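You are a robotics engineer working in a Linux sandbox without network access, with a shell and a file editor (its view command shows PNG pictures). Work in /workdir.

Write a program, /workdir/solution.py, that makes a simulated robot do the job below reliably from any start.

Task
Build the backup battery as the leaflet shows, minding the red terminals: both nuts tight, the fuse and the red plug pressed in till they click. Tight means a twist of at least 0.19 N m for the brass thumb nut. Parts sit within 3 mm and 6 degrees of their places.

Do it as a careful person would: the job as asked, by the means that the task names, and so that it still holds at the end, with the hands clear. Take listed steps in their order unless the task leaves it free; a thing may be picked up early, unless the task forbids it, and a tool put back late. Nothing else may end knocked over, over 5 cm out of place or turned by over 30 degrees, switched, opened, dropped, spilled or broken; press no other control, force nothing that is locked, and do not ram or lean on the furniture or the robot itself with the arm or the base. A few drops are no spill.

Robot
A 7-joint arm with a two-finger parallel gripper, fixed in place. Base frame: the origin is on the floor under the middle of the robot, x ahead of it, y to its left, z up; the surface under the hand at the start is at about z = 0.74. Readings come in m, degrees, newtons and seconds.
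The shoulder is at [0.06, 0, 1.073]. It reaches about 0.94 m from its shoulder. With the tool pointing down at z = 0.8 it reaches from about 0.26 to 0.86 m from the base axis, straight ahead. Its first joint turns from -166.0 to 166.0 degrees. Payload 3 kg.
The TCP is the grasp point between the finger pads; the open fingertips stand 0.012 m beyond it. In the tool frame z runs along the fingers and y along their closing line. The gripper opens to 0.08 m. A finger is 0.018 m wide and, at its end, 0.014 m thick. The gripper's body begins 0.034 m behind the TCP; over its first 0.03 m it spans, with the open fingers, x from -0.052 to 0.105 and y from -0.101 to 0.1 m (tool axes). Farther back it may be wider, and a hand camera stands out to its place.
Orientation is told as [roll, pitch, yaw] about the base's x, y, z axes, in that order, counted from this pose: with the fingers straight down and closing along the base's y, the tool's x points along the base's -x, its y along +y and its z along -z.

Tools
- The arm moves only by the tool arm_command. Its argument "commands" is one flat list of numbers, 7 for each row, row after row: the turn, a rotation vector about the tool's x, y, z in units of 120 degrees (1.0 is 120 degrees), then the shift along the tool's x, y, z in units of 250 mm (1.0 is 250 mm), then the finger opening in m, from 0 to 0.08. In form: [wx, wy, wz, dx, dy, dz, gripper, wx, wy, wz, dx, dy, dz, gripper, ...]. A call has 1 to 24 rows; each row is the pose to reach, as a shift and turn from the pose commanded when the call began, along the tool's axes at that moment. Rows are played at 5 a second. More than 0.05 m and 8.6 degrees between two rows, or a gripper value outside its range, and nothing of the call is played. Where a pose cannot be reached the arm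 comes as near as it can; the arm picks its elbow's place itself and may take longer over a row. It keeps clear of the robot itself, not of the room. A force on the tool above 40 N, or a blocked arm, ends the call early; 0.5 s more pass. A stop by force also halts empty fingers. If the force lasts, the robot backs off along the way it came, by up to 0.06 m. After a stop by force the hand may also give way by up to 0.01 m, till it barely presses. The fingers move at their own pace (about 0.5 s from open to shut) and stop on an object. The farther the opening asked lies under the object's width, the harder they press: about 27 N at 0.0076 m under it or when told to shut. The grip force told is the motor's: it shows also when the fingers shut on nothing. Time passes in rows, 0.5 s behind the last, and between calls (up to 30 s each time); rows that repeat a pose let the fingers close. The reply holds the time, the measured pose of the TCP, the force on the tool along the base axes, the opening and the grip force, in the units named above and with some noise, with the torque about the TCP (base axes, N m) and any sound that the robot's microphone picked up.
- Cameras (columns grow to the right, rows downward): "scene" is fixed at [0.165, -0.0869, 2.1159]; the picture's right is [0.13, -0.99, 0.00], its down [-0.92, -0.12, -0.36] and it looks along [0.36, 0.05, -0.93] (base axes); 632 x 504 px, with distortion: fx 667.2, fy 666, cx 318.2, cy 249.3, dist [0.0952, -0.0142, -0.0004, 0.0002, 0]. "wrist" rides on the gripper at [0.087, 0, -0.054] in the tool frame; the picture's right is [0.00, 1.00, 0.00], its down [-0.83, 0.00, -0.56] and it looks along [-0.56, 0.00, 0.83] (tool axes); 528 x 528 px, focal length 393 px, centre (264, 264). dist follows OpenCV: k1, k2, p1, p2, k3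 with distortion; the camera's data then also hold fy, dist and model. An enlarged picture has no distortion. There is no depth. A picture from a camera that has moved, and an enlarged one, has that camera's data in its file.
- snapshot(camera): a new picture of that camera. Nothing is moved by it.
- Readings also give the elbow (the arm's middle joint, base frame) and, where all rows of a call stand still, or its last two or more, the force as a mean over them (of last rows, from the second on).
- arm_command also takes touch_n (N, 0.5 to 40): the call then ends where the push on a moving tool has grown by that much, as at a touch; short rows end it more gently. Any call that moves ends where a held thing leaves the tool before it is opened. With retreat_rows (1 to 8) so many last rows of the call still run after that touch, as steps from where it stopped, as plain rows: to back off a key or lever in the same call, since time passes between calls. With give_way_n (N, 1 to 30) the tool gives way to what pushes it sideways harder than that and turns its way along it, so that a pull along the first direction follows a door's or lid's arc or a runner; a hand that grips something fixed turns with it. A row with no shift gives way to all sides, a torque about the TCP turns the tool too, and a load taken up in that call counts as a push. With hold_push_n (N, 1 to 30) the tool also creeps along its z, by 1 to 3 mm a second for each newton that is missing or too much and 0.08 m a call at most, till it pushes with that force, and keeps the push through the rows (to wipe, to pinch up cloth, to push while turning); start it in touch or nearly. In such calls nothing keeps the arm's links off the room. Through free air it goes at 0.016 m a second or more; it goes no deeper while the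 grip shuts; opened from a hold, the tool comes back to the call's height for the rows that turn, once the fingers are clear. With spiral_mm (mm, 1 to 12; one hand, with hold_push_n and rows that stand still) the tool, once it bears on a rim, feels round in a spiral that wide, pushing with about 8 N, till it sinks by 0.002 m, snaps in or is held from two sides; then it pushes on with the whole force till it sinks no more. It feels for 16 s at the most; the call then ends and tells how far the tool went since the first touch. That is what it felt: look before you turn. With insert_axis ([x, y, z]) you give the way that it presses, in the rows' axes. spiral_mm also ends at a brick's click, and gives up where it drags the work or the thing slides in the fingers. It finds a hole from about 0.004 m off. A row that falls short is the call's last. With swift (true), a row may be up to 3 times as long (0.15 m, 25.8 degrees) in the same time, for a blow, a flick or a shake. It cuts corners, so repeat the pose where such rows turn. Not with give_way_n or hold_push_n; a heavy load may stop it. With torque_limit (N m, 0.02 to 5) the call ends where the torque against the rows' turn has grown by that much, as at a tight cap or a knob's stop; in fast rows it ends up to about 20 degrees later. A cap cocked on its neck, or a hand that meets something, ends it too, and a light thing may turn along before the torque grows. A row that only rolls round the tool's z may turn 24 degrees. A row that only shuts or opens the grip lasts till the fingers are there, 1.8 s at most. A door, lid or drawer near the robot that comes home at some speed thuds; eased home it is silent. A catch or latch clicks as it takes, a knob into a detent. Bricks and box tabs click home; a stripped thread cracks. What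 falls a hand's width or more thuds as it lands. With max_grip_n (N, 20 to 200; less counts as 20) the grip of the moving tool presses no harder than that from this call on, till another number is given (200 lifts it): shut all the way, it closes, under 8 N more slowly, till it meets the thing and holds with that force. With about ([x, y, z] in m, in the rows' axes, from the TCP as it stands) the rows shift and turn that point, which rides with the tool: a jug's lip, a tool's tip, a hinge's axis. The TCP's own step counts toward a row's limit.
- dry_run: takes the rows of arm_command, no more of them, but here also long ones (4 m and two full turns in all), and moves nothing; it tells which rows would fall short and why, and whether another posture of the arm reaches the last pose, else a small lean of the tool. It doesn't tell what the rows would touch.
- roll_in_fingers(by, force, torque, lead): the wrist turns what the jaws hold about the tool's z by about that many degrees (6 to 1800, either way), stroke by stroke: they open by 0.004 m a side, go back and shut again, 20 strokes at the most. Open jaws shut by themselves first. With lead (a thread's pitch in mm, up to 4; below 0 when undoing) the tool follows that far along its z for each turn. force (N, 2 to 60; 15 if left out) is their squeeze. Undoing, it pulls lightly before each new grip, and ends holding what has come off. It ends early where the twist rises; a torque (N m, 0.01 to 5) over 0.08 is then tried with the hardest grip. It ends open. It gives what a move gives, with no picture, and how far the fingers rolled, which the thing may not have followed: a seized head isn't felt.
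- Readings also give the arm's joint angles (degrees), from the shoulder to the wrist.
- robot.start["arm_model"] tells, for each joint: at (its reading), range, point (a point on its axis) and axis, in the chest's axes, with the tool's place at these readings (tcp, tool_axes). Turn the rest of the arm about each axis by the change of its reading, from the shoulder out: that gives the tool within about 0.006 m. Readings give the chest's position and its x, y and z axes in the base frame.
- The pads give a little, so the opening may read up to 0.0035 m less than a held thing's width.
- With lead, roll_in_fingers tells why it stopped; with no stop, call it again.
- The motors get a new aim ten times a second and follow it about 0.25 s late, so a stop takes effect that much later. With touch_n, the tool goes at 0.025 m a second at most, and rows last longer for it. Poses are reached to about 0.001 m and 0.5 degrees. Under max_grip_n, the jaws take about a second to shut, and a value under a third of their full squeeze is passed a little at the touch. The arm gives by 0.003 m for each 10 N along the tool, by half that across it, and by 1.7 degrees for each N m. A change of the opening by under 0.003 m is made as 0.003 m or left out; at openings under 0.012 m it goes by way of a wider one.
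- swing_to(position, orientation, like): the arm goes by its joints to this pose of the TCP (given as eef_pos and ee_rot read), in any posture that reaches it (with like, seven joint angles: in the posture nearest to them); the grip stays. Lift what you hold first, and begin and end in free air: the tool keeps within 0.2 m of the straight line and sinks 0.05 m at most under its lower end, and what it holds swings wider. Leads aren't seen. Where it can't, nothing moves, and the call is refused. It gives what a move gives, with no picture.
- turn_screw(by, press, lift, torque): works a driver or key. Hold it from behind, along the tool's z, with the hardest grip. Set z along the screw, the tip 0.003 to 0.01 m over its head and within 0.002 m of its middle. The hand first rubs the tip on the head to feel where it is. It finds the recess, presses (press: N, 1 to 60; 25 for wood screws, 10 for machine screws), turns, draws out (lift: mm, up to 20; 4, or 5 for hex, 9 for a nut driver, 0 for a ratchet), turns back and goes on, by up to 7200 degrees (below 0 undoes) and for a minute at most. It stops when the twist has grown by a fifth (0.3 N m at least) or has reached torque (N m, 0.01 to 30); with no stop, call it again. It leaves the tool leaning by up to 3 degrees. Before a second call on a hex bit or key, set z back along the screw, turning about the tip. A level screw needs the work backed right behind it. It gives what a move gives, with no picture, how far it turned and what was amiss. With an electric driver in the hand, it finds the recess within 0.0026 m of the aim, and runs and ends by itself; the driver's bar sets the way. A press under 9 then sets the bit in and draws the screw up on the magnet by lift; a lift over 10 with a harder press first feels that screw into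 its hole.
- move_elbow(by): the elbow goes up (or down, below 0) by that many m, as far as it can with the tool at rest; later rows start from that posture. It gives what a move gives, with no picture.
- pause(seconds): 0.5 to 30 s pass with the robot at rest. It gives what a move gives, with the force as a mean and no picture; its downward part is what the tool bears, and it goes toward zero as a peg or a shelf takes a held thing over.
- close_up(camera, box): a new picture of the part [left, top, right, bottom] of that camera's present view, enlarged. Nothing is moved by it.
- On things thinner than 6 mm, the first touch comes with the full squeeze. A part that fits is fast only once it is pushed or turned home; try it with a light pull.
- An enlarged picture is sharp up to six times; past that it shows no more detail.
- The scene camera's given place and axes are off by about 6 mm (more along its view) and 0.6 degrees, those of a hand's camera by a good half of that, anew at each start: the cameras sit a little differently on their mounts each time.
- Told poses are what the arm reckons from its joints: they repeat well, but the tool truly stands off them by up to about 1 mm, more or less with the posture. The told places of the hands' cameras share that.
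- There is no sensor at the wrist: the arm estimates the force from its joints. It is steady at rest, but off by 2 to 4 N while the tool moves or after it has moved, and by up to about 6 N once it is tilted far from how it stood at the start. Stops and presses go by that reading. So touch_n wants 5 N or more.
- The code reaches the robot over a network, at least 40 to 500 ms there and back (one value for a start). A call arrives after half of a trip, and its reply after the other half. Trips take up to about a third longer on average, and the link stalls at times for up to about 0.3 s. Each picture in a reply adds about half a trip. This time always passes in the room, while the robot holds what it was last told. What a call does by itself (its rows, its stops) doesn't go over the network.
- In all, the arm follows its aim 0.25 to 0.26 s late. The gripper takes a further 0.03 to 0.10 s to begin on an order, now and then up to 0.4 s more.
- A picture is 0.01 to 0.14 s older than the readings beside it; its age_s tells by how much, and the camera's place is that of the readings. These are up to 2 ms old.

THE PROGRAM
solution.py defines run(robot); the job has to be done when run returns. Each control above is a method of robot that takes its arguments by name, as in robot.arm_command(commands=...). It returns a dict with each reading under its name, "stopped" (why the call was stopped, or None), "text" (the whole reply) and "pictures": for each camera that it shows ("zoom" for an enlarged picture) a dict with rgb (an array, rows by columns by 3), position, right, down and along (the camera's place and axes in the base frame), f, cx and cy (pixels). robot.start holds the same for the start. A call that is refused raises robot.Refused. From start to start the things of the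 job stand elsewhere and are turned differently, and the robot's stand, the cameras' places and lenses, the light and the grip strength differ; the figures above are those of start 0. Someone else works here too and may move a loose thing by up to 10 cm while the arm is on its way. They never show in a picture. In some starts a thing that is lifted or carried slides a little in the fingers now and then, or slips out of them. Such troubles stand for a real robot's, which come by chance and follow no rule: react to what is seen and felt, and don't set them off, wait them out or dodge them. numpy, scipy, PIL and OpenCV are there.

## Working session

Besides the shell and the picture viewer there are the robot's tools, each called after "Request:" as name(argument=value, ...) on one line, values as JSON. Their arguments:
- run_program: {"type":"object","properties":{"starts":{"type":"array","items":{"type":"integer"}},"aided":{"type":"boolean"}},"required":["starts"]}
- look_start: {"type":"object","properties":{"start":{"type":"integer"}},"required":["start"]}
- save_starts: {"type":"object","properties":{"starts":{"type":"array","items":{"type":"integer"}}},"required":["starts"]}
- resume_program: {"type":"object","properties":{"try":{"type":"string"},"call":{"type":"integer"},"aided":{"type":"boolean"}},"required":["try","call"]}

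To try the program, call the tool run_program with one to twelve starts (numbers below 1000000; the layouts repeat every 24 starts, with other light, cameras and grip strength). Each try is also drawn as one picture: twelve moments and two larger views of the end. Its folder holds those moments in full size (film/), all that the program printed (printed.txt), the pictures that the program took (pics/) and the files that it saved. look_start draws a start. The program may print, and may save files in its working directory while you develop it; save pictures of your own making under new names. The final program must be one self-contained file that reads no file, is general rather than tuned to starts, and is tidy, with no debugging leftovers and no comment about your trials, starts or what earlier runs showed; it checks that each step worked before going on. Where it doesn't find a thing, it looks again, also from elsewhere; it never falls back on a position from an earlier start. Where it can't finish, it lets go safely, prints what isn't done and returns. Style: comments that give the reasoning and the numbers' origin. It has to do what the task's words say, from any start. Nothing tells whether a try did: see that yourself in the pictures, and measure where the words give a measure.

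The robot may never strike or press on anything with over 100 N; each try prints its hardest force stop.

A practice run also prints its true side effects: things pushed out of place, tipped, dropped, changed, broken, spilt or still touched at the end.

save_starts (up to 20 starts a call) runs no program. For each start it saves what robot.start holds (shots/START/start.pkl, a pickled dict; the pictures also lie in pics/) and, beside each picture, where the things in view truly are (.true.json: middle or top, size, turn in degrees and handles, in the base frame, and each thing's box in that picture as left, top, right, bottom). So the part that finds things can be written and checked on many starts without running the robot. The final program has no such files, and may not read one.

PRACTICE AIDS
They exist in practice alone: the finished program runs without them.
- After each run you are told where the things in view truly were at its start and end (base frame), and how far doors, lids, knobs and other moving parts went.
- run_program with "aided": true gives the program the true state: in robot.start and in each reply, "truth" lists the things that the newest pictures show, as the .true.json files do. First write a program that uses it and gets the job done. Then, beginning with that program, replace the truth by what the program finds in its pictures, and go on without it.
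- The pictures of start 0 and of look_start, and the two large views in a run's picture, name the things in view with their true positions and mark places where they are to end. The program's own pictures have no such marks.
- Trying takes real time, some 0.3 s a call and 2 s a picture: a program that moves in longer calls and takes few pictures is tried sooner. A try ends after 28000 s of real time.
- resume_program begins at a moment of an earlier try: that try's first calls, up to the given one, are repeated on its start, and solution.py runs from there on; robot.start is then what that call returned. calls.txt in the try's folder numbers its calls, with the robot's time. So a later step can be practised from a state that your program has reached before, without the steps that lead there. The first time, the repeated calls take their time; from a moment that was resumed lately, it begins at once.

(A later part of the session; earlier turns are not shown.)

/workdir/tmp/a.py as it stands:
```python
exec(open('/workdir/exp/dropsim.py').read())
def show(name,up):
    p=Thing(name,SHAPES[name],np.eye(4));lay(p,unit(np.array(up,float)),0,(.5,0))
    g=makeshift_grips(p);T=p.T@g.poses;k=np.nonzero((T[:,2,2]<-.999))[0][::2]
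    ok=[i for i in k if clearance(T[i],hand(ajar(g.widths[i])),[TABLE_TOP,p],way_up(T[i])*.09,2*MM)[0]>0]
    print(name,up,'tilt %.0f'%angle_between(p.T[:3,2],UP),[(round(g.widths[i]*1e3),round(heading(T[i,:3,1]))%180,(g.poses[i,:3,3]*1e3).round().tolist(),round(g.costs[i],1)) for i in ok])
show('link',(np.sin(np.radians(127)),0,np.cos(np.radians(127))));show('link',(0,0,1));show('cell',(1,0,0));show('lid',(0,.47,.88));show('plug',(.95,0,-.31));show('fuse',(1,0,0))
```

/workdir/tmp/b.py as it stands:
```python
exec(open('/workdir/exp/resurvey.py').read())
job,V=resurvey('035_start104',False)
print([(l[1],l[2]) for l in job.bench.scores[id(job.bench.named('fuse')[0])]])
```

```bash
cd /workdir; ls; diff -r src src_v16 && echo same; ls runs | tail -12
```

```text
build.py
exp
mont.py
pics
res.sh
runs
shots
solution.py
src
src_v1
src_v10
src_v11
src_v12
src_v13
src_v14
src_v15
src_v16
src_v2
src_v3
src_v4
src_v5
src_v6
src_v7
src_v8
src_v9
start0
tmp
same
052_start67
052_start69
052_start71
052_start72
052_start74
052_start77
053_start117
053_start121
053_start124
053_start125
053_start96
053_start98
```

```bash
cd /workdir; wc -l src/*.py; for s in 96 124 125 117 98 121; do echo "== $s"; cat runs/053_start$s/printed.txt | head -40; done
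```

```text
   109 src/a_geom.py
    77 src/b_kin.py
    29 src/c0_colours.py
   231 src/c1_shape.py
    76 src/c2_parts.py
   232 src/d_view.py
   202 src/e_search.py
   194 src/f_hand.py
    88 src/g_arm.py
   467 src/h_bench.py
   382 src/i_plan.py
   570 src/j_job.py
  2657 total
== 96
cell 1: the cell slipped out of the fingers
cell 3: the cell has slid almost out of the fingers
the left divider: the divider has slid almost out of the fingers
the middle divider: the divider slipped out of the fingers
the left front link: the link slipped out of the fingers
the right front link: the link seems to have been moved
the right front link: the link isn't where it was
the plug: the plug has shifted in the fingers
the plug: it won't go in
The battery is built.
== 124
cell 1: the cell has slid almost out of the fingers
cell 1: the cell slipped out of the fingers
cell 1: the cell has slid almost out of the fingers
cell 3: the arm fell short
cell 4: the cell lies otherwise than it seemed
the left divider: the divider has slid almost out of the fingers
the middle divider: the divider has slid almost out of the fingers
the right divider: the divider has slid almost out of the fingers
the right nut: the nut slipped out of the fingers
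the right nut: the nut slipped out of the fingers
The battery is built.
== 125
cell 1: the cell has slid almost out of the fingers
cell 3: the cell has slid almost out of the fingers
the left divider: the divider has slid almost out of the fingers
the left divider: the divider isn't where it was
the middle divider: the battery isn't where it was
the right divider: the divider isn't where it was
the right divider: the divider lies otherwise than it seemed
the left front link: the link seems to have been moved
the left front link: the link isn't where it was
the fuse: it won't go into the holder
the fuse: it won't go into the holder
The battery is built.
== 117
cell 1: the cell has slid almost out of the fingers
cell 3: the cell has slid almost out of the fingers
the left divider: the divider has slid almost out of the fingers
the left divider: the divider lies otherwise than it seemed
the middle divider: the divider lies otherwise than it seemed
the right divider: the grip on the divider failed
the left nut: a nut lies 0.004 m from where it was
The battery is built.
== 98
cell 1: the cell has slid almost out of the fingers
cell 3: the cell has slid almost out of the fingers
the left divider: the divider lies otherwise than it seemed
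the left divider: the divider has slid almost out of the fingers
the middle divider: the divider has slid almost out of the fingers
the right divider: the divider isn't where it was
the right divider: the divider has slid almost out of the fingers
the plug: the plug slipped out of the fingers
The battery is built.
== 121
cell 1: the cell slipped out of the fingers
cell 3: the cell has slid almost out of the fingers
cell 2: the cell slipped out of the fingers
cell 2: a link lies 0.019 m from where it was
the left divider: the divider has slid almost out of the fingers
the left divider: a rail lies 0.024 m from where it was
the middle divider: the grip on the divider failed
the right divider: the divider has slid almost out of the fingers
the right divider: a lid lies 0.038 m from where it was
the right divider: no free way
The battery is built.
```

```bash
cd /workdir; cat src/j_job.py
```

```text
# ---------------------------------------------------------------- the job

class Job:
    TRIES = 30  # grips and setbacks for one part
    # Where a part is aimed at, try after try (mm): the seats leave 0.5 to 1 mm a side, and chamfers as much again.
    AIMS = [(0, 0), (0, 0), (0.9, 0), (-0.9, 0), (0, 1.1), (0, -1.1), (0, 2), (0, -2)]

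    def __init__(self, robot):
        self.arm = Arm(robot)
        self.bench = Bench(self.arm)
        self.planner = Planner(self.bench)
        self.done = 0  # the number of the last seat whose step is finished
        self.stuck = 0  # how many times running there has been no plan
        self.foresight = 6  # how many more times, at the most, the parts that come after the lid are seen to before it
        self.slid = np.zeros(3)  # how far the battery has been slid to make room
        self.goal = self.arm.T  # the tool pose at which a part is to be taken or left next

    # ---- taking and leaving

    def approach(self, part, grip):
        """Hover over the place where the part is to be gripped."""
        self.goal = part.T @ grip.poses[0]
        posture = Station(self.bench, part, part.T, grip).postures[0]
        self.arm.set_jaws(max(grip.widths[0] + 14 * MM, 0.05))
        self.bench.travel(pose(p=way_up(self.goal) * HOVER) @ self.goal, posture)

    def descend(self, part, grip):
        """Go down to the part from the hovering place, with the jaws as wide as there is room for."""
        arm, bench = self.arm, self.bench
        tool, width = part.T @ grip.poses[0], grip.widths[0]
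        if np.isinf(Station(bench, part, part.T, grip, room=0.5 * MM).costs[0]) or gap(arm.T, tool)[1] > 20:
            raise Setback(f"the {part.name} lies otherwise than it seemed")
        way = way_up(tool)
        openings = [ajar(width) + extra * MM * bool(width) for extra in (0, 3, 6, 10)]
        gaps = [clearance(tool, hand(o), bench.things, way * HOVER, 3 * MM)[0] for o in openings]
        arm.set_jaws(max(o for o, g in zip(openings, gaps) if g >= gaps[0] - 0.1 * MM))
        bench.go(pose(p=way * 0.04) @ tool)
        if part not in bench.trusted and not bench.outlined(part, bench.look(part.corners, wide=False)):
            bench.trusted.append(part)
            part.views = []
            bench.go(pose(p=way * HOVER) @ tool)
            raise Setback(f"the {part.name} seems to have been moved")
        part.tried.append(grip.poses[0])
        if not (arm.feel(pose(p=way * 0.006) @ tool) and arm.feel(tool)):
            arm.move(pose(p=way * HOVER) @ tool)
            bench.recover(part)
            bench.review(part.middle)
            raise Setback(f"the fingers met something on the way to the {part.name}")
        return tool

    def seize(self, part, grip):
        arm, width = self.arm, grip.widths[0]
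        tool = self.descend(part, grip)
        if part.corners[:, 2].max() < TABLE + 6 * MM:  # for a thin part the fingers bear on the table with some 3 N
            arm.move(shift(z=-min(finger.lift for finger in fingers(tool, width)) - 1 * MM) @ tool)
        arm.roll([0] * 2, [min(arm.asked, ajar(width - 2 * MM))] * 2)  # with little run-up the pads meet it gently
        arm.set_jaws(0)
        if not max(0.5 * MM, 0.5 * width - 2 * MM) < arm.opening < width + 2 * MM:
            self.unhand(max(width, arm.opening))
            self.bench.recover(part)
            raise Setback(f"the grip on the {part.name} failed")
        return tool

    def unhand(self, width, back=0.0):
        """Open, and go up; but first back along the fingers by so much."""
        arm = self.arm
        arm.set_jaws(ajar(width))
        tool, way = arm.aim @ shift(z=-back), way_up(arm.aim)
        arm.feel(*[tool] * bool(back), pose(p=way * 0.025) @ tool)
        arm.move(pose(p=way * HOVER) @ tool)  # as far as the arm reaches

    def take(self, part, grip):
        arm, bench = self.arm, self.bench
        self.approach(part, grip)
        bench.inspect(part)
        tool = self.seize(part, grip)
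        bench.hold(part, inv(grip.poses[0]), min(grip.widths[0], arm.opening + 2 * MM))
        arm.feel(shift(z=0.02) @ tool)
        bench.check_hold()
        bench.go(pose(p=way_up(tool) * HOVER) @ tool)
        bench.sight_load(bench.look(bench.load().corners, wide=False))
        slid, swivel = gap(inv(bench.in_hand), grip.poses[0])
        if slid > 13 * MM and swivel < 12:  # the 18 mm pads have next to no hold left, so it isn't carried off
            arm.feel(part.T @ inv(bench.in_hand))
            self.let_go()
            raise Setback(f"the {part.name} has slid almost out of the fingers")

    def bear_down(self, part, grip):
        """Set the fingertips down, so that they press with some 6 N."""
        tool = self.descend(part, grip)
        self.arm.feel(shift(z=-0.01) @ tool, force=8)
        self.arm.move(shift(z=-1.5 * MM) @ self.arm.T)
        return tool

    def shove(self, part, grip, way):
        """Move a part over the table with the shut fingertips."""
        arm, bench = self.arm, self.bench
        self.approach(part, grip)
        bench.inspect(part)
        tool = self.bear_down(part, grip)
        arm.feel(shift(*way) @ arm.aim, force=20)
        gone = (arm.T - tool)[:3, 3] * (1, 1, 0)
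        part.T = shift(*gone) @ part.T
        arm.feel(shift(*gone - 4 * MM * unit(way)) @ tool)
        self.unhand(0)
        arm.set_jaws(0.06)
        bench.recover(part)

    def slide(self, grip, way):
        """Slide the battery over the table. It lags some 6 mm behind the hand, as arm and grip give."""
        arm, bench, frame, lag = self.arm, self.bench, self.bench.built[0], 6 * MM * unit(way)
        self.approach(frame, grip)
        views = bench.look()
        bench.check_around(views[0])
        bench.sight_battery(views)
        bench.trusted.append(frame)
        tool, before = self.seize(frame, grip), frame.middle
        arm.feel(shift(*way + lag) @ tool, force=25)
        bench.shift_battery(shift(*(arm.T - tool)[:2, 3] - lag[:2]) @ frame.T)
        self.unhand(grip.widths[0], back=0.04)  # out from under the lid's end
        if bench.sight_battery(bench.look()) < 0.35:  # it may have lagged and turned
            bench.recover(frame)
        self.slid += (frame.middle - before) * (1, 1, 0)

    def look_ahead(self):
        """With its lid on, the battery is harder to slide and to reach over. So now is the time to slide it, if it
        stands too far off for the upright hand or bars the way to a later part. Returns a plan to fetch such a part."""
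        planner, barred = self.planner, self.planner.barred(self.bench.loose("nut", "fuse", "plug"))

        def enough():
            return all(map(planner.within_grasp, barred)) and all(planner.stance(seat) for seat in SEATS if seat.stop)

        for part in barred:
            self.bench.recover(part)
        slide = not enough() and planner.make_room(enough, (0.035, 0.05))
        if slide:
            self.slide(*slide)
        plan = planner.removal(planner.barred(barred))
        if not (slide or plan):
            self.foresight = 0
            self.slide_back()
        return plan

    def slide_back(self):
        """Nothing may end over 5 cm out of its place; 4 cm leave some for what the nuts' strokes drag."""
        for rest in (0.015, 0.028) * 3:
            way = rest * unit(self.slid) - self.slid
            grip = np.linalg.norm(self.slid) > 0.04 and self.planner.slide_grip(way)
            try:
                if grip:
                    self.slide(grip, way)
            except Setback as setback:
                print(f"the battery: {setback}")

    def draw(self, aid, goal):
        """Draw a wooden aid toward the goal; it clings to the fingertips better than to the table."""
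        arm, bench, plan = self.arm, self.bench, self.planner.drawing(aid, goal)
        if not plan:
            raise Setback("the hand has no room")
        grip, goal = plan
        self.approach(aid, grip)
        settle(aid, bench.look(aid.corners), bench.things, STANDING, (4, 2, 1))
        self.bear_down(aid, grip)
        hold = inv(aid.T) @ arm.aim
        arm.feel(goal @ hold, force=20)
        aid.T = arm.aim @ inv(hold)
        bench.go(shift(z=4 * MM) @ arm.T)
        self.unhand(grip.widths[0])

    def let_go(self):
        self.bench.check_hold()
        part = self.bench.release()
        self.unhand(self.bench.width)
        return part

    def carry_to(self, station):
        """Bring the load over the station and see that, as it is held by then, the hand has room there."""
        bench = self.bench
        self.goal = station.T @ inv(bench.in_hand)
        bench.travel(shift(z=station.rise) @ self.goal, station.postures[0])
        views = bench.look(np.vstack([bench.load().corners, bench.held.at(station.T).corners]))
        bench.sight_load(views)
        bench.check_around(views[0])
        if not self.planner.recheck(station):
            raise Setback(f"the {bench.held.name} has shifted in the fingers")
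        return views

    def put_down(self, station):
        arm, bench = self.arm, self.bench
        self.carry_to(station)
        bench.go(shift(z=0.035) @ station.T @ inv(bench.in_hand))
        if station.in_holder:
            return self.stand_up(station)
        if arm.feel(shift(z=0.004) @ station.T @ inv(bench.in_hand)):
            arm.feel(station.T @ inv(bench.in_hand))
        part = self.let_go()
        if gap(station.T, station.rest.T)[1] > 1:
            bench.recover(part)

    def set_aside(self):
        """Lower the load onto a bare spot till it or the fingers touch, however it may be held."""
        arm, bench = self.arm, self.bench
        turns = np.array([rz(yaw) @ DOWN for yaw in range(0, 360, 45)])
        tools = self.planner.bare_spots(bench.held)[0] @ pose(turns, 0.15 * UP)
        postures, reached = arm.kin.postures(tools)
        k = (np.abs(postures - arm.q).max(1) + 1000 * ~reached).argmin()
        bench.travel(tools[k], postures[k])
        arm.feel(shift(z=(TIP + 2) * MM - 0.15) @ tools[k])
        return self.let_go()

    def stand_up(self, station):
        """From just over the holder, drop the load into its slot."""
        arm, bench, holder = self.arm, self.bench, self.bench.named("holder")[0]
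        local, sunk = inv(holder.T) @ station.T, inv(holder.T) @ station.rest.T

        def tool(up):
            return shift(z=up) @ holder.T @ local @ inv(bench.in_hand)

        for up in (0.014, 0.009):
            views = bench.look(np.vstack([bench.load().corners, holder.corners]))
            bench.sight_load(views)
            if bench.sight_holder(views) < 0.3:
                bench.go(tool(HOVER))
                bench.recover(holder)
                raise Setback("the holder isn't where it was")
            arm.feel(tool(up))
        arm.feel(tool(0))
        bench.check_hold()
        if (arm.T - tool(0))[2, 3] > 3 * MM:
            bench.go(tool(HOVER))
            raise Setback("it won't go into the holder")
        self.let_go().T = holder.T @ sunk

    # ---- putting a part in

    def insert(self, station):
        """Lower the load into its seat and let go. Returns the part, or None if it won't go in."""
        arm, bench, seat = self.arm, self.bench, station.seat
        stop = max(station.stop, seat.stop)

        def goal(up, x=0.0, y=0.0):
            return nearest_twin(seat.name, seat_pose(seat, bench.built) @ shift(x, y, up), station.T)

        def tool(*place):
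            return goal(*place) @ inv(bench.in_hand)

        def lower(*places):
            """Tells whether the tool came within 2.5 mm of the last place's height."""
            arm.feel(*(tool(*place) for place in places))
            bench.check_hold()
            return (arm.T - tool(*places[-1]))[2, 3] < 2.5 * MM

        def sight():
            views = bench.look(np.vstack([bench.load().corners, bench.held.at(goal(seat.gate)).corners]))
            bench.sight_load(views)
            bench.sight_battery(views, seat.on)
            if seat.name == "nut":
                bench.sight_stud(views, seat)

        if bench.sight_battery(self.carry_to(station), seat.on) < 0.2:
            bench.recover(bench.built[0])
            raise Setback("the battery isn't where it was")
        past = (PILLAR_TOP - FLOOR - 10) * MM
        by_pillar = [(past + 0.06, seat.aside), (past, seat.aside), (past - 0.03, seat.aside / 3)]
        arm.snapped = False
        if lower(*by_pillar * bool(seat.aside), (seat.gate + 0.012,)):
            for x, y in np.array(self.AIMS) * MM:
                sight()
                for _ in range(4):  # the arm lands better after a move than it corrects at rest
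                    lower((seat.gate + 0.005, x, y))
                    lower((seat.gate + 0.0015, x, y))
                    if np.linalg.norm((bench.load().T - goal(0, x, y))[:2, 3]) < 0.3 * MM:
                        break
                if (lower((max(seat.gate - 0.005, stop), x, y))
                        and (seat.gate < 0.02 or lower((stop + 0.005,))) and lower((stop,))):
                    if seat.gate < 0.02:  # a small part may have swivelled in the fingers instead of going in
                        bench.sight_load(bench.look(bench.load().corners, wide=False))
                    if self.sits(bench.load(), seat, stop):
                        if station.stop < stop or seat is SEATS[-1] and arm.T[2, 2] < -0.9:
                            self.push_home(arm.aim, stop + 2 * MM)
                        part = self.let_go()
                        part.T = shift(z=seat.stop - stop) @ part.T
                        return part
                bench.go(shift(z=max(0, (goal(seat.gate + 0.008) - bench.load().T)[2, 3])) @ arm.T)
        bench.go(shift(z=(goal(station.rise + stop) - bench.load().T)[2, 3]) @ arm.T)

    def sits(self, part, seat, stop=0.0):
        """Whether the part is in its seat, or at most stop over it, within the task's 3 mm and 6 degrees. The small
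        parts on the lid are seen up to 2.5 mm too high; a nut or a fuse that isn't fast stands 6 mm higher still."""
        local = inv(seat_pose(seat, self.bench.built)) @ part.T
        skew = gap(np.eye(4), nearest_twin(part.name, local, np.eye(4)))[1]
        x, y, z = apply(local, part.shape.centre) - apply(nearest_twin(part.name, np.eye(4), local), part.shape.centre)
        return np.hypot(x, y) < 2.8 * MM and -3 * MM < z < stop + (4.2 if seat.stop else 2.8) * MM and skew < 5

    def verify(self, part, seat, stop=0.0):
        """See that the part sits, from where the hand is or else from other sides."""
        bench, views, left = self.bench, [], part.T

        def fit(start):
            part.T = start
            return adjust([part], views, bench.things, (2, 1), (2, 2, 2, 1.5, 1.5, 2)), part.T

        for attempt in range(3):
            if attempt:
                bench.vantage(part.middle, 0.22, views)
            views = bench.look(part.corners)
            starts = [left, nearest_twin(part.name, shift(z=stop) @ seat_pose(seat, bench.built), left)]
            part.T = max(map(fit, starts), key=lambda result: result[0])[1]
            bench.sight_battery(views, seat.on)
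            edges = adjust([part], views, bench.things, (1, 0.5), (1, 1, 1, 1, 1, 1))
            bench.paint(views, part)
            orient(part, views)
            if edges > 0.4 and bench.shows(part, views)[0] > 0.1 and self.sits(part, seat, stop):
                part.T = nearest_twin(part.name, part.T, seat_pose(seat, bench.built))
                return True
        part.T = left
        return False

    def choose(self, seat):
        """A plan for the next grip. Empty if, for want of one, something else was done that may help."""
        bench, planner = self.bench, self.planner
        while seat.name == "lid" and self.foresight:
            self.foresight -= 1
            plan = self.look_ahead()
            if plan:
                return plan
        parts, into_frame = bench.loose(seat.name), inv(bench.built[0].T)
        # One that has fallen onto the battery would be in the way of the others.
        astray = [part for part in parts if (np.abs(apply(into_frame, part.middle)[:2]) < (0.09, 0.045)).all()]
        plan = astray and planner.plan(astray, seat) or planner.plan(parts, seat)
        self.stuck = 0 if plan else self.stuck + 1
        if self.stuck % 5 == 1 or not parts:  # something may have been seen wrongly
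            bench.reconsider(parts)
            return ()
        return plan or planner.clearing(parts, seat) or self.rearrange(parts, seat)

    def rearrange(self, parts, seat):
        """Push a part to where it can be gripped; where that can't be done or hasn't helped, slide the battery."""
        planner = self.planner
        push = planner.seat_open(parts[0], seat) and planner.shoving(parts)
        slide = (self.stuck > 3 or not push) and planner.make_room(
            lambda: planner.workable(parts, seat) and planner.plan(parts, seat))
        if slide:
            self.slide(*slide)
        elif push:
            self.shove(*push)
        else:
            raise Setback("the hand has no room")

    def place(self, seat):
        """Get a part into the seat, by way of the table where no one grip does for both ends of the way."""
        bench, planner = self.bench, self.planner
        station, doubts, bumps = None, 0, [self.arm.bumps]
        for _ in range(self.TRIES):
            try:
                if self.arm.bumps > bumps[-1]:  # something isn't as it was thought to be
                    bumps.append(self.arm.bumps)
                    if len(bumps) > 4:
                        break
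                    bench.review(self.arm.T[:3, 3] * (1, 1, 0) + (TABLE + 0.04) * UP)
                if not bench.held:
                    for part in bench.loose(seat.name):  # one that has turned out to be in stays in
                        if self.sits(part, seat, seat.stop) and self.verify(part, seat, seat.stop):
                            return part
                    plan = self.choose(seat)
                    if not plan:
                        continue
                    part, grip, station = plan
                    self.take(part, grip)
                    doubts = int(grip.costs[0] >= Grips.MAKESHIFT)
                if bench.load_edges < 0.3:  # there is no telling how it is held
                    station, doubts = None, doubts + 1
                station = station and planner.recheck(station) or planner.replan(seat, doubts)
                if not station:
                    bench.recover(self.set_aside())
                    continue
                if not station.seat:
                    self.put_down(station)
                    continue
                part = self.insert(station)
                doubts += 1
                if not part:
                    bench.mishaps.append(self.goal)  # after so many aims it counts twice
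                    raise Setback("it won't go in")
                if not self.verify(part, station.seat, seat.stop):
                    bench.recover(part)
                    raise Setback("it doesn't sit right")
                if station.seat is seat:
                    return part
            except Setback as setback:
                print(f"{seat.label}: {setback}")
                bench.mishaps.append(self.goal)
                station = None
        raise Setback(f"{seat.label} isn't in its place")

    # ---- making a part fast

    def hover_over(self, seat, opening):
        """Go over the seat with the tool upright. Returns the tool's axes where it closes along the frame's y."""
        planner = self.planner
        slide = not planner.stance(seat) and planner.make_room(lambda: planner.stance(seat))
        if slide:
            self.slide(*slide)
        if not planner.stance(seat):
            raise Setback("the hand can't stand upright over it")
        R, tool, posture = planner.stance(seat)
        self.arm.set_jaws(opening)
        self.bench.travel(tool, posture)
        return R

    def screw(self, nut, seat):
        """Run the nut down and tighten it. The strokes keep within 35 degrees of the frame's y, where the
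        fingers clear the sockets, and their tips stay 8 mm over the nut's foot, above the terminals' caps."""
        arm, bench = self.arm, self.bench
        free, high, low = 30 * MM, (8 + TIP) * MM, (3 + TIP) * MM

        def tool(angle, height):
            return pose(rz(angle) @ R, nut.T[:3, 3] + height * UP)

        def sight():
            """Follow the nut, and the battery that the strokes drag along. Returns the way left to go."""
            views, before = bench.look(nut.corners, wide=False), nut.T
            if adjust([nut], views, bench.things, (3, 1.5, 0.8, 0.5), (0.5, 0.5, 0.01, 1.5, 1.5, 3)) < 0.35:
                nut.T = before
                raise Setback("the nut can't be made out")
            after, nut.T = nut.T, before
            bench.shift_battery(shift(*(after - before)[:2, 3]) @ bench.built[0].T)
            nut.T = after
            return (nut.T - seat_pose(seat, bench.built))[2, 3]

        R = self.hover_over(seat, free)
        bench.sight_battery(bench.look(nut.corners))
        left, stalls = sight(), 0
        if not (arm.feel(tool(35, high + 0.012)) and arm.feel(tool(35, high))):
            raise Setback("the fingers met something on the way to the nut")
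        while left > 0.6 * MM:  # the height is seen to a millimetre or two; the twist tells the rest
            for _ in range(min(6, int(left / MM / LEAD * 360 / 70) + 1)):
                # Rows of 23 degrees, and a rest at each end because the arm lags behind the jaws.
                bench.go(tool(35, high))
                if stalls:  # the thread hasn't caught: bear on it with some 5 N
                    arm.set_jaws(0)
                    arm.move(tool(35, high - 1.5 * MM))
                if not arm.roll([0, 0, 23, 46, 70, 70, 70, 70, 46, 23, 0], [0] * 7 + [free] * 4):
                    raise Setback(f"a stroke was stopped: {arm.state['stopped']}")
                nut.T = shift(z=-LEAD * MM * 70 / 360) @ nut.T
            before, left = left, sight()
            stalls = stalls + 1 if before - left < 0.35 * MM else 0
            if stalls and left < 3 * MM:
                break
            if stalls > 2:
                raise Setback("the nut doesn't run down")
        # The pads hold best with the whole knurl between them; that low, they have to keep to the side
        # away from the cap. The twist is felt to about 0.1 N m only, so it has to pass 0.22 N m in six of
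        # eight strokes, and each of them goes on till the pads slip: at 0.25 N m for a 25 N grip, more for a harder.
        start, tight = 30 * (seat.T[0, 3] < 0), []
        while sum(tight[-8:]) < 6:
            if len(tight) == 40:
                raise Setback("the nut doesn't get tight")
            bench.go(tool(start, high))
            if len(tight) % 4 == 0:
                sight()
            arm.feel(tool(start, low))
            arm.set_jaws(0)
            tight.append(not arm.roll(range(5, 31, 5), torque_limit=0.22))
            if tight[-1]:
                arm.roll(np.linspace(0, gap(arm.T, tool(start - 30, low))[1], 5)[1:])
            arm.set_jaws(free)
        arm.feel(shift(z=0.025) @ arm.aim)

    def push_home(self, tool, travel):
        """Push down from the tool pose, 1.5 mm (5 N) more at a time, till the catch is heard. Catches take
        25 N at the most, so one that has borne 31 N in silence was home already. Returns the way gone."""
        arm, unloaded = self.arm, self.arm.state["wrist_force"][2]
        for depth in np.arange(0, 20, 1.5) * MM:
            moved = arm.play(arm.aim, [shift(z=-depth) @ tool])
            gone = (tool - arm.T)[2, 3]
            if not moved or arm.snapped or gone > travel or arm.state["wrist_force"][2] - unloaded > 31:
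                break
        arm.play(arm.aim, [shift(z=1 * MM - gone) @ tool])
        return gone

    def press(self, part, seat):
        """Press the part home with the shut fingertips."""
        arm = self.arm
        R = self.hover_over(seat, 0)
        tool = pose(R, part.T[:3, 3] + (part.shape.corners[:, 2].max() + TIP * MM) * UP)
        arm.feel(shift(z=0.012) @ tool)
        arm.feel(shift(z=0.003) @ tool)
        part.T = shift(z=-self.push_home(tool, 0.012)) @ part.T
        self.bench.go(shift(z=0.05) @ tool)
        arm.set_jaws(0.05)

    def fasten(self, part, seat):
        for _ in range(4):
            try:
                if part.name == "nut":
                    self.screw(part, seat)
                elif not self.arm.snapped:
                    self.press(part, seat)
                if self.verify(part, seat):
                    return
                self.arm.snapped = False
            except Setback as setback:
                print(f"{seat.label}: {setback}")
                self.arm.set_jaws(0.032)
                self.arm.move(shift(z=0.04) @ self.arm.T)
        raise Setback(f"{seat.label} isn't fast")

    # ---- from first to last

    def build(self):
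        self.bench.survey()
        homes = {aid.name: aid.T for aid in self.bench.loose(*AIDS)}
        for seat in SEATS[self.done + 1:]:
            part = self.place(seat)
            self.bench.built.append(part)
            if seat.stop:
                self.fasten(part, seat)
            self.done += 1
            self.slide_back()
        self.tidy_up(homes)

    def astray(self, aid, home):
        """Look at the aid. Returns the pose it has to go back to, if it is near the task's 5 cm or 30 degrees off."""
        self.bench.recover(aid)
        home = min(home, home @ pose(rz(180)), key=lambda T: gap(T, aid.T)[1])  # its ends look alike
        return home if np.greater(gap(home, aid.T), (0.04, 24)).any() else None

    def tidy_up(self, homes):
        """The wooden aids are light: a part that falls, or is taken off one, may push it aside. One that
        is drawn back may nudge another, so they are all looked at till none is astray."""
        for tries_left in range(4, -1, -1):
            amiss = []
            for aid in self.bench.loose(*homes):
                try:
                    home = self.astray(aid, homes[aid.name])
                    if home is not None:
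                        amiss.append(aid.name)
                        if tries_left:
                            self.draw(aid, home)
                except Setback as setback:
                    print(f"the {aid.name}: {setback}")
            if not amiss:
                return
        raise Setback(f"the {' and the '.join(amiss)} couldn't be put back")

    def withdraw(self):
        """Put down what is still held, if need be right where it is, and take the hand away."""
        arm, bench = self.arm, self.bench
        try:
            if bench.held:
                self.set_aside()
        except Setback:
            if bench.held:
                arm.feel(shift(z=-bench.load().lift) @ arm.T)
                self.let_go()
        arm.move(*bench.loft(arm.T, arm.q, 0.28)[:2])


def run(robot):
    job = Job(robot)
    for stage in (job.build, job.withdraw):
        try:
            stage()
        except (Setback, LookupError, ValueError) as trouble:  # the last two: a fit or a plan with nothing to go on
            print(f"Given up: {trouble}.")
    missing = [seat.label for seat in SEATS[job.done + 1:]]
    print(f"Not done: {', '.join(missing)}." if missing else "The battery is built.")
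```

```bash
cd /workdir; ls runs/053_start125 | head -20; grep -n -i -E "divider" runs/053_start125/log.txt | head -60
```

```text
calls.txt
cp_0.pkl
cp_1.pkl
cp_10.pkl
cp_11.pkl
cp_12.pkl
cp_13.pkl
cp_14.pkl
cp_2.pkl
cp_3.pkl
cp_4.pkl
cp_5.pkl
cp_6.pkl
cp_7.pkl
cp_8.pkl
cp_9.pkl
film
film.png
log.txt
pics
8:[  45   53.7]     divider [0.23 0.64 0.8 ] yaw   -17 tilt    0 lift  6.0
9:[  45   53.7]     divider [0.27 0.63 0.8 ] yaw   -17 tilt    0 lift  6.0
10:[  45   53.7]     divider [0.31 0.62 0.8 ] yaw   -17 tilt    0 lift  6.0
83:[ 248  334.9] plan the left divider at [0.23 0.64 0.8 ] w 16.0 tcp [ 0.29  0.   92.78] lean 6>6 seat cost 0.0 1.9s
85:[ 254  345.3] HIGH GRIP divider 17
88:[ 268  364.3] PRINT the left divider: the divider has slid almost out of the fingers
89:[ 268  364.3] plan the left divider at [0.23 0.64 0.82] w 16.0 tcp [-0.29  0.   92.78] lean 4>6 seat cost 0.0 2.1s
90:[ 273  373.3]   recover divider [0.23 0.64 0.82] shows (np.float64(-0.9996894577409839), np.float64(1.7201038557973005))
92:[ 282  383.4] PRINT the left divider: the divider isn't where it was
93:[ 282  383.4] plan the left divider at [0.31 0.62 0.8 ] w 16.0 tcp [ 0.29  0.   92.78] lean 6>6 seat cost 0.0 2.0s
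102:[ 315  423.1] VERIFY the left divider True 0.61 0.83
104:[ 315  423.1] plan the middle divider at [0.25 0.64 0.81] w 16.0 tcp [ 0.29  0.   92.78] lean 18>6 seat cost 0.0 1.1s
113:[ 345  468.0] PRINT the middle divider: the battery isn't where it was
121:[ 362  493.2] VERIFY the middle divider True 0.72 0.96
123:[ 362  493.2] plan the right divider at [0.27 0.63 0.8 ] w 16.0 tcp [ 0.29  0.   92.78] lean 6>6 seat cost 0.0 1.0s
124:[ 367  498.9]   recover divider [0.27 0.63 0.8 ] shows (np.float64(-0.9662479067073328), np.float64(1.131655038320839))
126:[ 376  509.3] PRINT the right divider: the divider isn't where it was
127:[ 376  509.3] plan the right divider at [0.47 0.65 0.74] w 56.0 tcp [13.68  0.   16.74] lean 15>15 table [0.7  0.31 0.76] tilt 90>90 cost 9.6 8.3s
129:[ 381  522.4] PRINT the right divider: the divider lies otherwise than it seemed
130:[ 381  522.4] plan the right divider NONE 0.1s
132:[ 433  580.7]   now [('leaflet', array([0.55, 0.89, 0.86])), ('divider', array([0.47, 0.65, 0.74]))] 21
133:[ 433  580.7] plan the right divider at [0.47 0.65 0.74] w 56.0 tcp [-13.68   0.    16.74] lean 15>15 table [0.7  0.31 0.76] tilt 90>90 cost 9.6 9.2s
137:[ 459  622.3] plan the right divider at [0.66 0.28 0.76] w 16.0 tcp [-8.04  0.   93.58] lean 24>66 seat cost 0.3 2.0s
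148:[ 503  671.4] VERIFY the right divider True 0.42 0.37
```

```bash
cd /workdir; cat exp/highgrip.py; cat exp/m.py; cat build.py
```

```text
_seize=Job.seize;HIGH={'cell':[21,0,16],'divider':[17,0,15,0,16]}
def seize(job,part,grip):
    up=HIGH[part.name].pop(0) if HIGH.get(part.name) and part.T[2,2]>.98 else 0
    if up: log('HIGH GRIP',part.name,up);grip=Grips(shift(z=up*MM)@grip.poses[0],grip.widths,grip.costs)
    return _seize(job,part,grip)
Job.seize=seize
@after(Job,'draw')
def _(s,aid,goal):
    log('DRAW',aid.name,gap(aid.T,goal));yield
@after(Job,'astray')
def _(s,aid,home):
    yield
    log('  ASTRAY?',aid.name,'vs home %.3f %.0f'%gap(home,aid.T))
import sys,cv2,numpy as np,glob
run=sys.argv[1];ims=[]
for n in sys.argv[2:]:
    f=sorted(glob.glob(f'/workdir/runs/{run}/v*{n}*.jpg'))[0] if '/' not in n else f'/workdir/runs/{run}/{n}'
    im=cv2.imread(f);h=400;im=cv2.resize(im,(im.shape[1]*h//im.shape[0],h),interpolation=cv2.INTER_AREA)
    for k in range(0,im.shape[1]-100,h if im.shape[1]%h==0 else 10**6):
        t=cv2.resize(im[:,k:k+h] if im.shape[1]%h==0 else im,(h,h)).copy();cv2.putText(t,f.split('/')[-1][:-4],(4,16),0,.55,(0,0,255),2);ims.append(t)
while len(ims)%3 and len(ims)>3: ims.append(np.zeros_like(ims[0]))
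cv2.imwrite('/workdir/tmp/m.png',np.vstack([np.hstack(ims[k:k+3]) for k in range(0,len(ims),3)]))
"""build.py            -> solution.py from src/
   build.py a.py b.py  -> the same, with development files appended"""
import glob,sys
s=''.join(open(f).read() for f in sorted(glob.glob('/workdir/src/*.py')))
for f in sys.argv[1:]: s+='\n\n'+open(f).read()
compile(s,'solution.py','exec');open('/workdir/solution.py','w').write(s);print(s.count('\n'),'lines')
```

```bash
cd /workdir; sed -n 80,150p runs/053_start125/log.txt | cut -c1-200; ls runs/053_start125 | grep -E "^v02[5-9]|^v03[0-8]"
```

```text
[ 248  334.9]   sits [0.75 1.56 0.62]mm [ 0.81 -0.58  0.38]deg
[ 248  334.9] VERIFY cell 4 True 0.59 0.59
[ 248  334.9] checkpoint 4 real 325
[ 248  334.9] plan the left divider at [0.23 0.64 0.8 ] w 16.0 tcp [ 0.29  0.   92.78] lean 6>6 seat cost 0.0 1.9s
[ 254  345.3]   inspect [0.66 0.49] [-5.81  0.13 -1.24]mm [-0.15  3.69  0.11]deg lift 4.6 tilt 4
[ 254  345.3] HIGH GRIP divider 17
[ 264  356.2]   load 0.79 [  5.72   0.17 -15.13]mm [-0.12 -5.3   0.04]deg g 0.0146 44.8
[ 265  356.2]    ! arm_command stopped in row 8: the force on the tool changed by as much as was asked; the commanded pose now lies on the ro F [1.3, 1.3, -0.5] g 0.0146 None []
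[ 268  364.3] PRINT the left divider: the divider has slid almost out of the fingers
[ 268  364.3] plan the left divider at [0.23 0.64 0.82] w 16.0 tcp [-0.29  0.   92.78] lean 4>6 seat cost 0.0 2.1s
[ 273  373.3]   recover divider [0.23 0.64 0.82] shows (np.float64(-0.9996894577409839), np.float64(1.7201038557973005))
[ 282  383.4]   found [0.25 0.64 0.81] [0.81 0.58] lift 26.2 tilt 24
[ 282  383.4] PRINT the left divider: the divider isn't where it was
[ 282  383.4] plan the left divider at [0.31 0.62 0.8 ] w 16.0 tcp [ 0.29  0.   92.78] lean 6>6 seat cost 0.0 2.0s
[ 287  390.1]   inspect [0.72 0.43] [0.03 0.57 0.  ]mm [0.   0.   0.15]deg lift 6.0 tilt 0
[ 297  401.9]   load 0.80 [0.81 0.56 0.4 ]mm [ 0.04 -0.38  0.07]deg g 0.016 45.0
[ 302  407.6]   load 0.85 [ 0.14 -0.08 -0.47]mm [ 0.03 -0.02 -0.04]deg g 0.016 44.8
[ 302  407.6]   battery 0.47 [0.41 0.17 0.88]mm [0.02 0.09 0.03]deg
[ 305  412.0]   load 0.85 [-0.16 -0.33  0.25]mm [-0.03 -0.05 -0.07]deg g 0.016 44.6
[ 305  412.0]   battery 0.44 [-0.06 -0.17 -0.81]mm [ 0.    0.03 -0.07]deg
[ 315  423.1]   battery 0.45 [-0.25 -0.   -0.26]mm [ 0.07  0.05 -0.07]deg
[ 315  423.1]   sits [-0.21 -0.43 -0.08]mm [-0.07 -0.51 -0.09]deg
[ 315  423.1] VERIFY the left divider True 0.61 0.83
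[ 315  423.1] checkpoint 5 real 404
[ 315  423.1] plan the middle divider at [0.25 0.64 0.81] w 16.0 tcp [ 0.29  0.   92.78] lean 18>6 seat cost 0.0 1.1s
[ 321  434.3]   inspect [0.84 0.55] [-0.36 -0.21 -1.  ]mm [ 0.12 -0.03 -0.36]deg lift 25.1 tilt 25
[ 331  446.1]   load 0.28 [0. 0. 0.]mm [-0. -0. -0.]deg g 0.016 44.3
[ 331  446.1] replan 1 seat
[ 336  456.2]   load 0.40 [0.82 0.15 0.63]mm [-0.16 -0.26 -0.01]deg g 0.016 45.1
[ 336  456.2]   battery 0.15 [0.11 0.03 1.  ]mm [ 0.02 -0.08  0.  ]deg
[ 336  456.2]   recover frame [0.47 0.5  0.82] shows (np.float64(0.3282899695436253), np.float64(1.12633905543152))
[ 338  458.3]    ! arm_command None F [1.9, -0.3, -2.9] g 0.016 thud, thud ['heard: thud, thud']
[ 345  468.0]   found [0.47 0.5  0.82] [0.6  0.59] lift -0.0 tilt 0
[ 345  468.0] PRINT the middle divider: the battery isn't where it was
[ 345  468.0] replan 1 seat
[ 349  477.5]   load 0.83 [ 0.26 -0.19  0.64]mm [ 0.07 -0.23  0.02]deg g 0.016 44.8
[ 349  477.5]   battery 0.46 [ 0.16 -0.12 -0.07]mm [-0.08  0.01 -0.  ]deg
[ 352  482.0]   load 0.84 [-0.45  0.24 -0.94]mm [-0.01  0.01  0.02]deg g 0.016 45.3
[ 352  482.0]   battery 0.46 [-0.28  0.33 -1.04]mm [ 0.01  0.01 -0.02]deg
[ 362  493.2]   battery 0.51 [0.02 0.06 0.57]mm [-0.01 -0.01  0.01]deg
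[ 362  493.2]   sits [ 0.03 -0.32 -0.14]mm [-0.   -0.23  0.08]deg
[ 362  493.2] VERIFY the middle divider True 0.72 0.96
[ 362  493.2] checkpoint 6 real 492
[ 362  493.2] plan the right divider at [0.27 0.63 0.8 ] w 16.0 tcp [ 0.29  0.   92.78] lean 6>6 seat cost 0.0 1.0s
[ 367  498.9]   recover divider [0.27 0.63 0.8 ] shows (np.float64(-0.9662479067073328), np.float64(1.131655038320839))
[ 376  509.3]   found [0.47 0.65 0.74] [0.98 0.73] lift -0.0 tilt 90
[ 376  509.3] PRINT the right divider: the divider isn't where it was
[ 376  509.3] plan the right divider at [0.47 0.65 0.74] w 56.0 tcp [13.68  0.   16.74] lean 15>15 table [0.7  0.31 0.76] tilt 90>90 cost 9.6 8.3s
[ 381  522.4]   inspect [0.99 0.66] [-0.98 -0.9   0.09]mm [0.03 0.06 0.04]deg lift -1.0 tilt 90
[ 381  522.4] PRINT the right divider: the divider lies otherwise than it seemed
[ 381  522.4] plan the right divider NONE 0.1s
[ 381  522.4] RECONSIDER [array([0.47, 0.65, 0.74])] [array([0.55, 0.9 , 0.86])]
[ 433  580.7]   now [('leaflet', array([0.55, 0.89, 0.86])), ('divider', array([0.47, 0.65, 0.74]))] 21
[ 433  580.7] plan the right divider at [0.47 0.65 0.74] w 56.0 tcp [-13.68   0.    16.74] lean 15>15 table [0.7  0.31 0.76] tilt 90>90 cost 9.6 9.2s
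[ 438  595.9]   inspect [0.98 0.65] [ 0.    0.25 -0.01]mm [-0.09 -0.   -0.  ]deg lift -0.0 tilt 90
[ 449  608.5]   load 0.81 [-0.52  0.41 -0.4 ]mm [-0.08  0.06 -0.06]deg g 0.0538 44.5
[ 453  614.5]   load 0.73 [ 0.14 -0.92  0.41]mm [ 0.02 -0.1   0.05]deg g 0.0538 45.4
[ 459  622.3] plan the right divider at [0.66 0.28 0.76] w 16.0 tcp [-8.04  0.   93.58] lean 24>66 seat cost 0.3 2.0s
[ 465  629.6]   inspect [0.97 0.63] [-0.31 -0.15  1.53]mm [-0.11 -0.06  0.11]deg lift 16.0 tilt 90
[ 475  640.9]   load 0.60 [ 0.11  0.58 -1.02]mm [ 0.78 -0.12 -0.  ]deg g 0.0151 44.9
[ 480  648.0]   load 0.66 [-0.08 -0.58  1.55]mm [-0.85 -0.04  0.15]deg g 0.0151 45.5
[ 480  648.0]   battery 0.48 [ 0.3  -0.27 -0.55]mm [ 0.02 -0.04  0.07]deg
[ 483  652.9]   load 0.54 [-0.25  1.31  0.82]mm [ 1.34 -0.12  0.09]deg g 0.0151 45.3
[ 483  652.9]   battery 0.50 [-0.22 -0.15 -0.08]mm [ 0.02  0.32 -0.  ]deg
[ 499  667.1]   battery 0.40 [0.19 0.18 0.38]mm [-0.01 -0.22  0.07]deg
[ 499  667.1]   SITS NOT [-8.76 -0.42  1.08]mm [-0.77  5.81 -0.04]deg
[ 503  671.4]   battery 0.53 [-0.25  0.61 -0.39]mm [ 0.25  0.02 -0.01]deg
[ 503  671.4]   sits [-2.85  0.55 -0.63]mm [-0.4   2.27 -2.04]deg
[ 503  671.4] VERIFY the right divider True 0.42 0.37
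[ 503  671.4] checkpoint 7 real 649
[ 503  671.4] plan the rear link at [0.56 0.15 0.75] w 14.0 tcp [ 0.    1.83 26.61] lean 12>12 seat cost 1.0 1.4s
v0254_insp.jpg
v0264_load.jpg
v0273_lost.jpg
v0282_found.jpg
v0287_insp.jpg
v0297_load.jpg
v0302_bat.jpg
v0305_bat.jpg
v0315_bat.jpg
v0315_ver.jpg
v0321_insp.jpg
v0331_load.jpg
v0336_bat.jpg
v0336_lost.jpg
v0345_found.jpg
v0349_bat.jpg
v0352_bat.jpg
v0362_bat.jpg
v0362_ver.jpg
v0367_lost.jpg
v0376_found.jpg
v0381_insp.jpg
```

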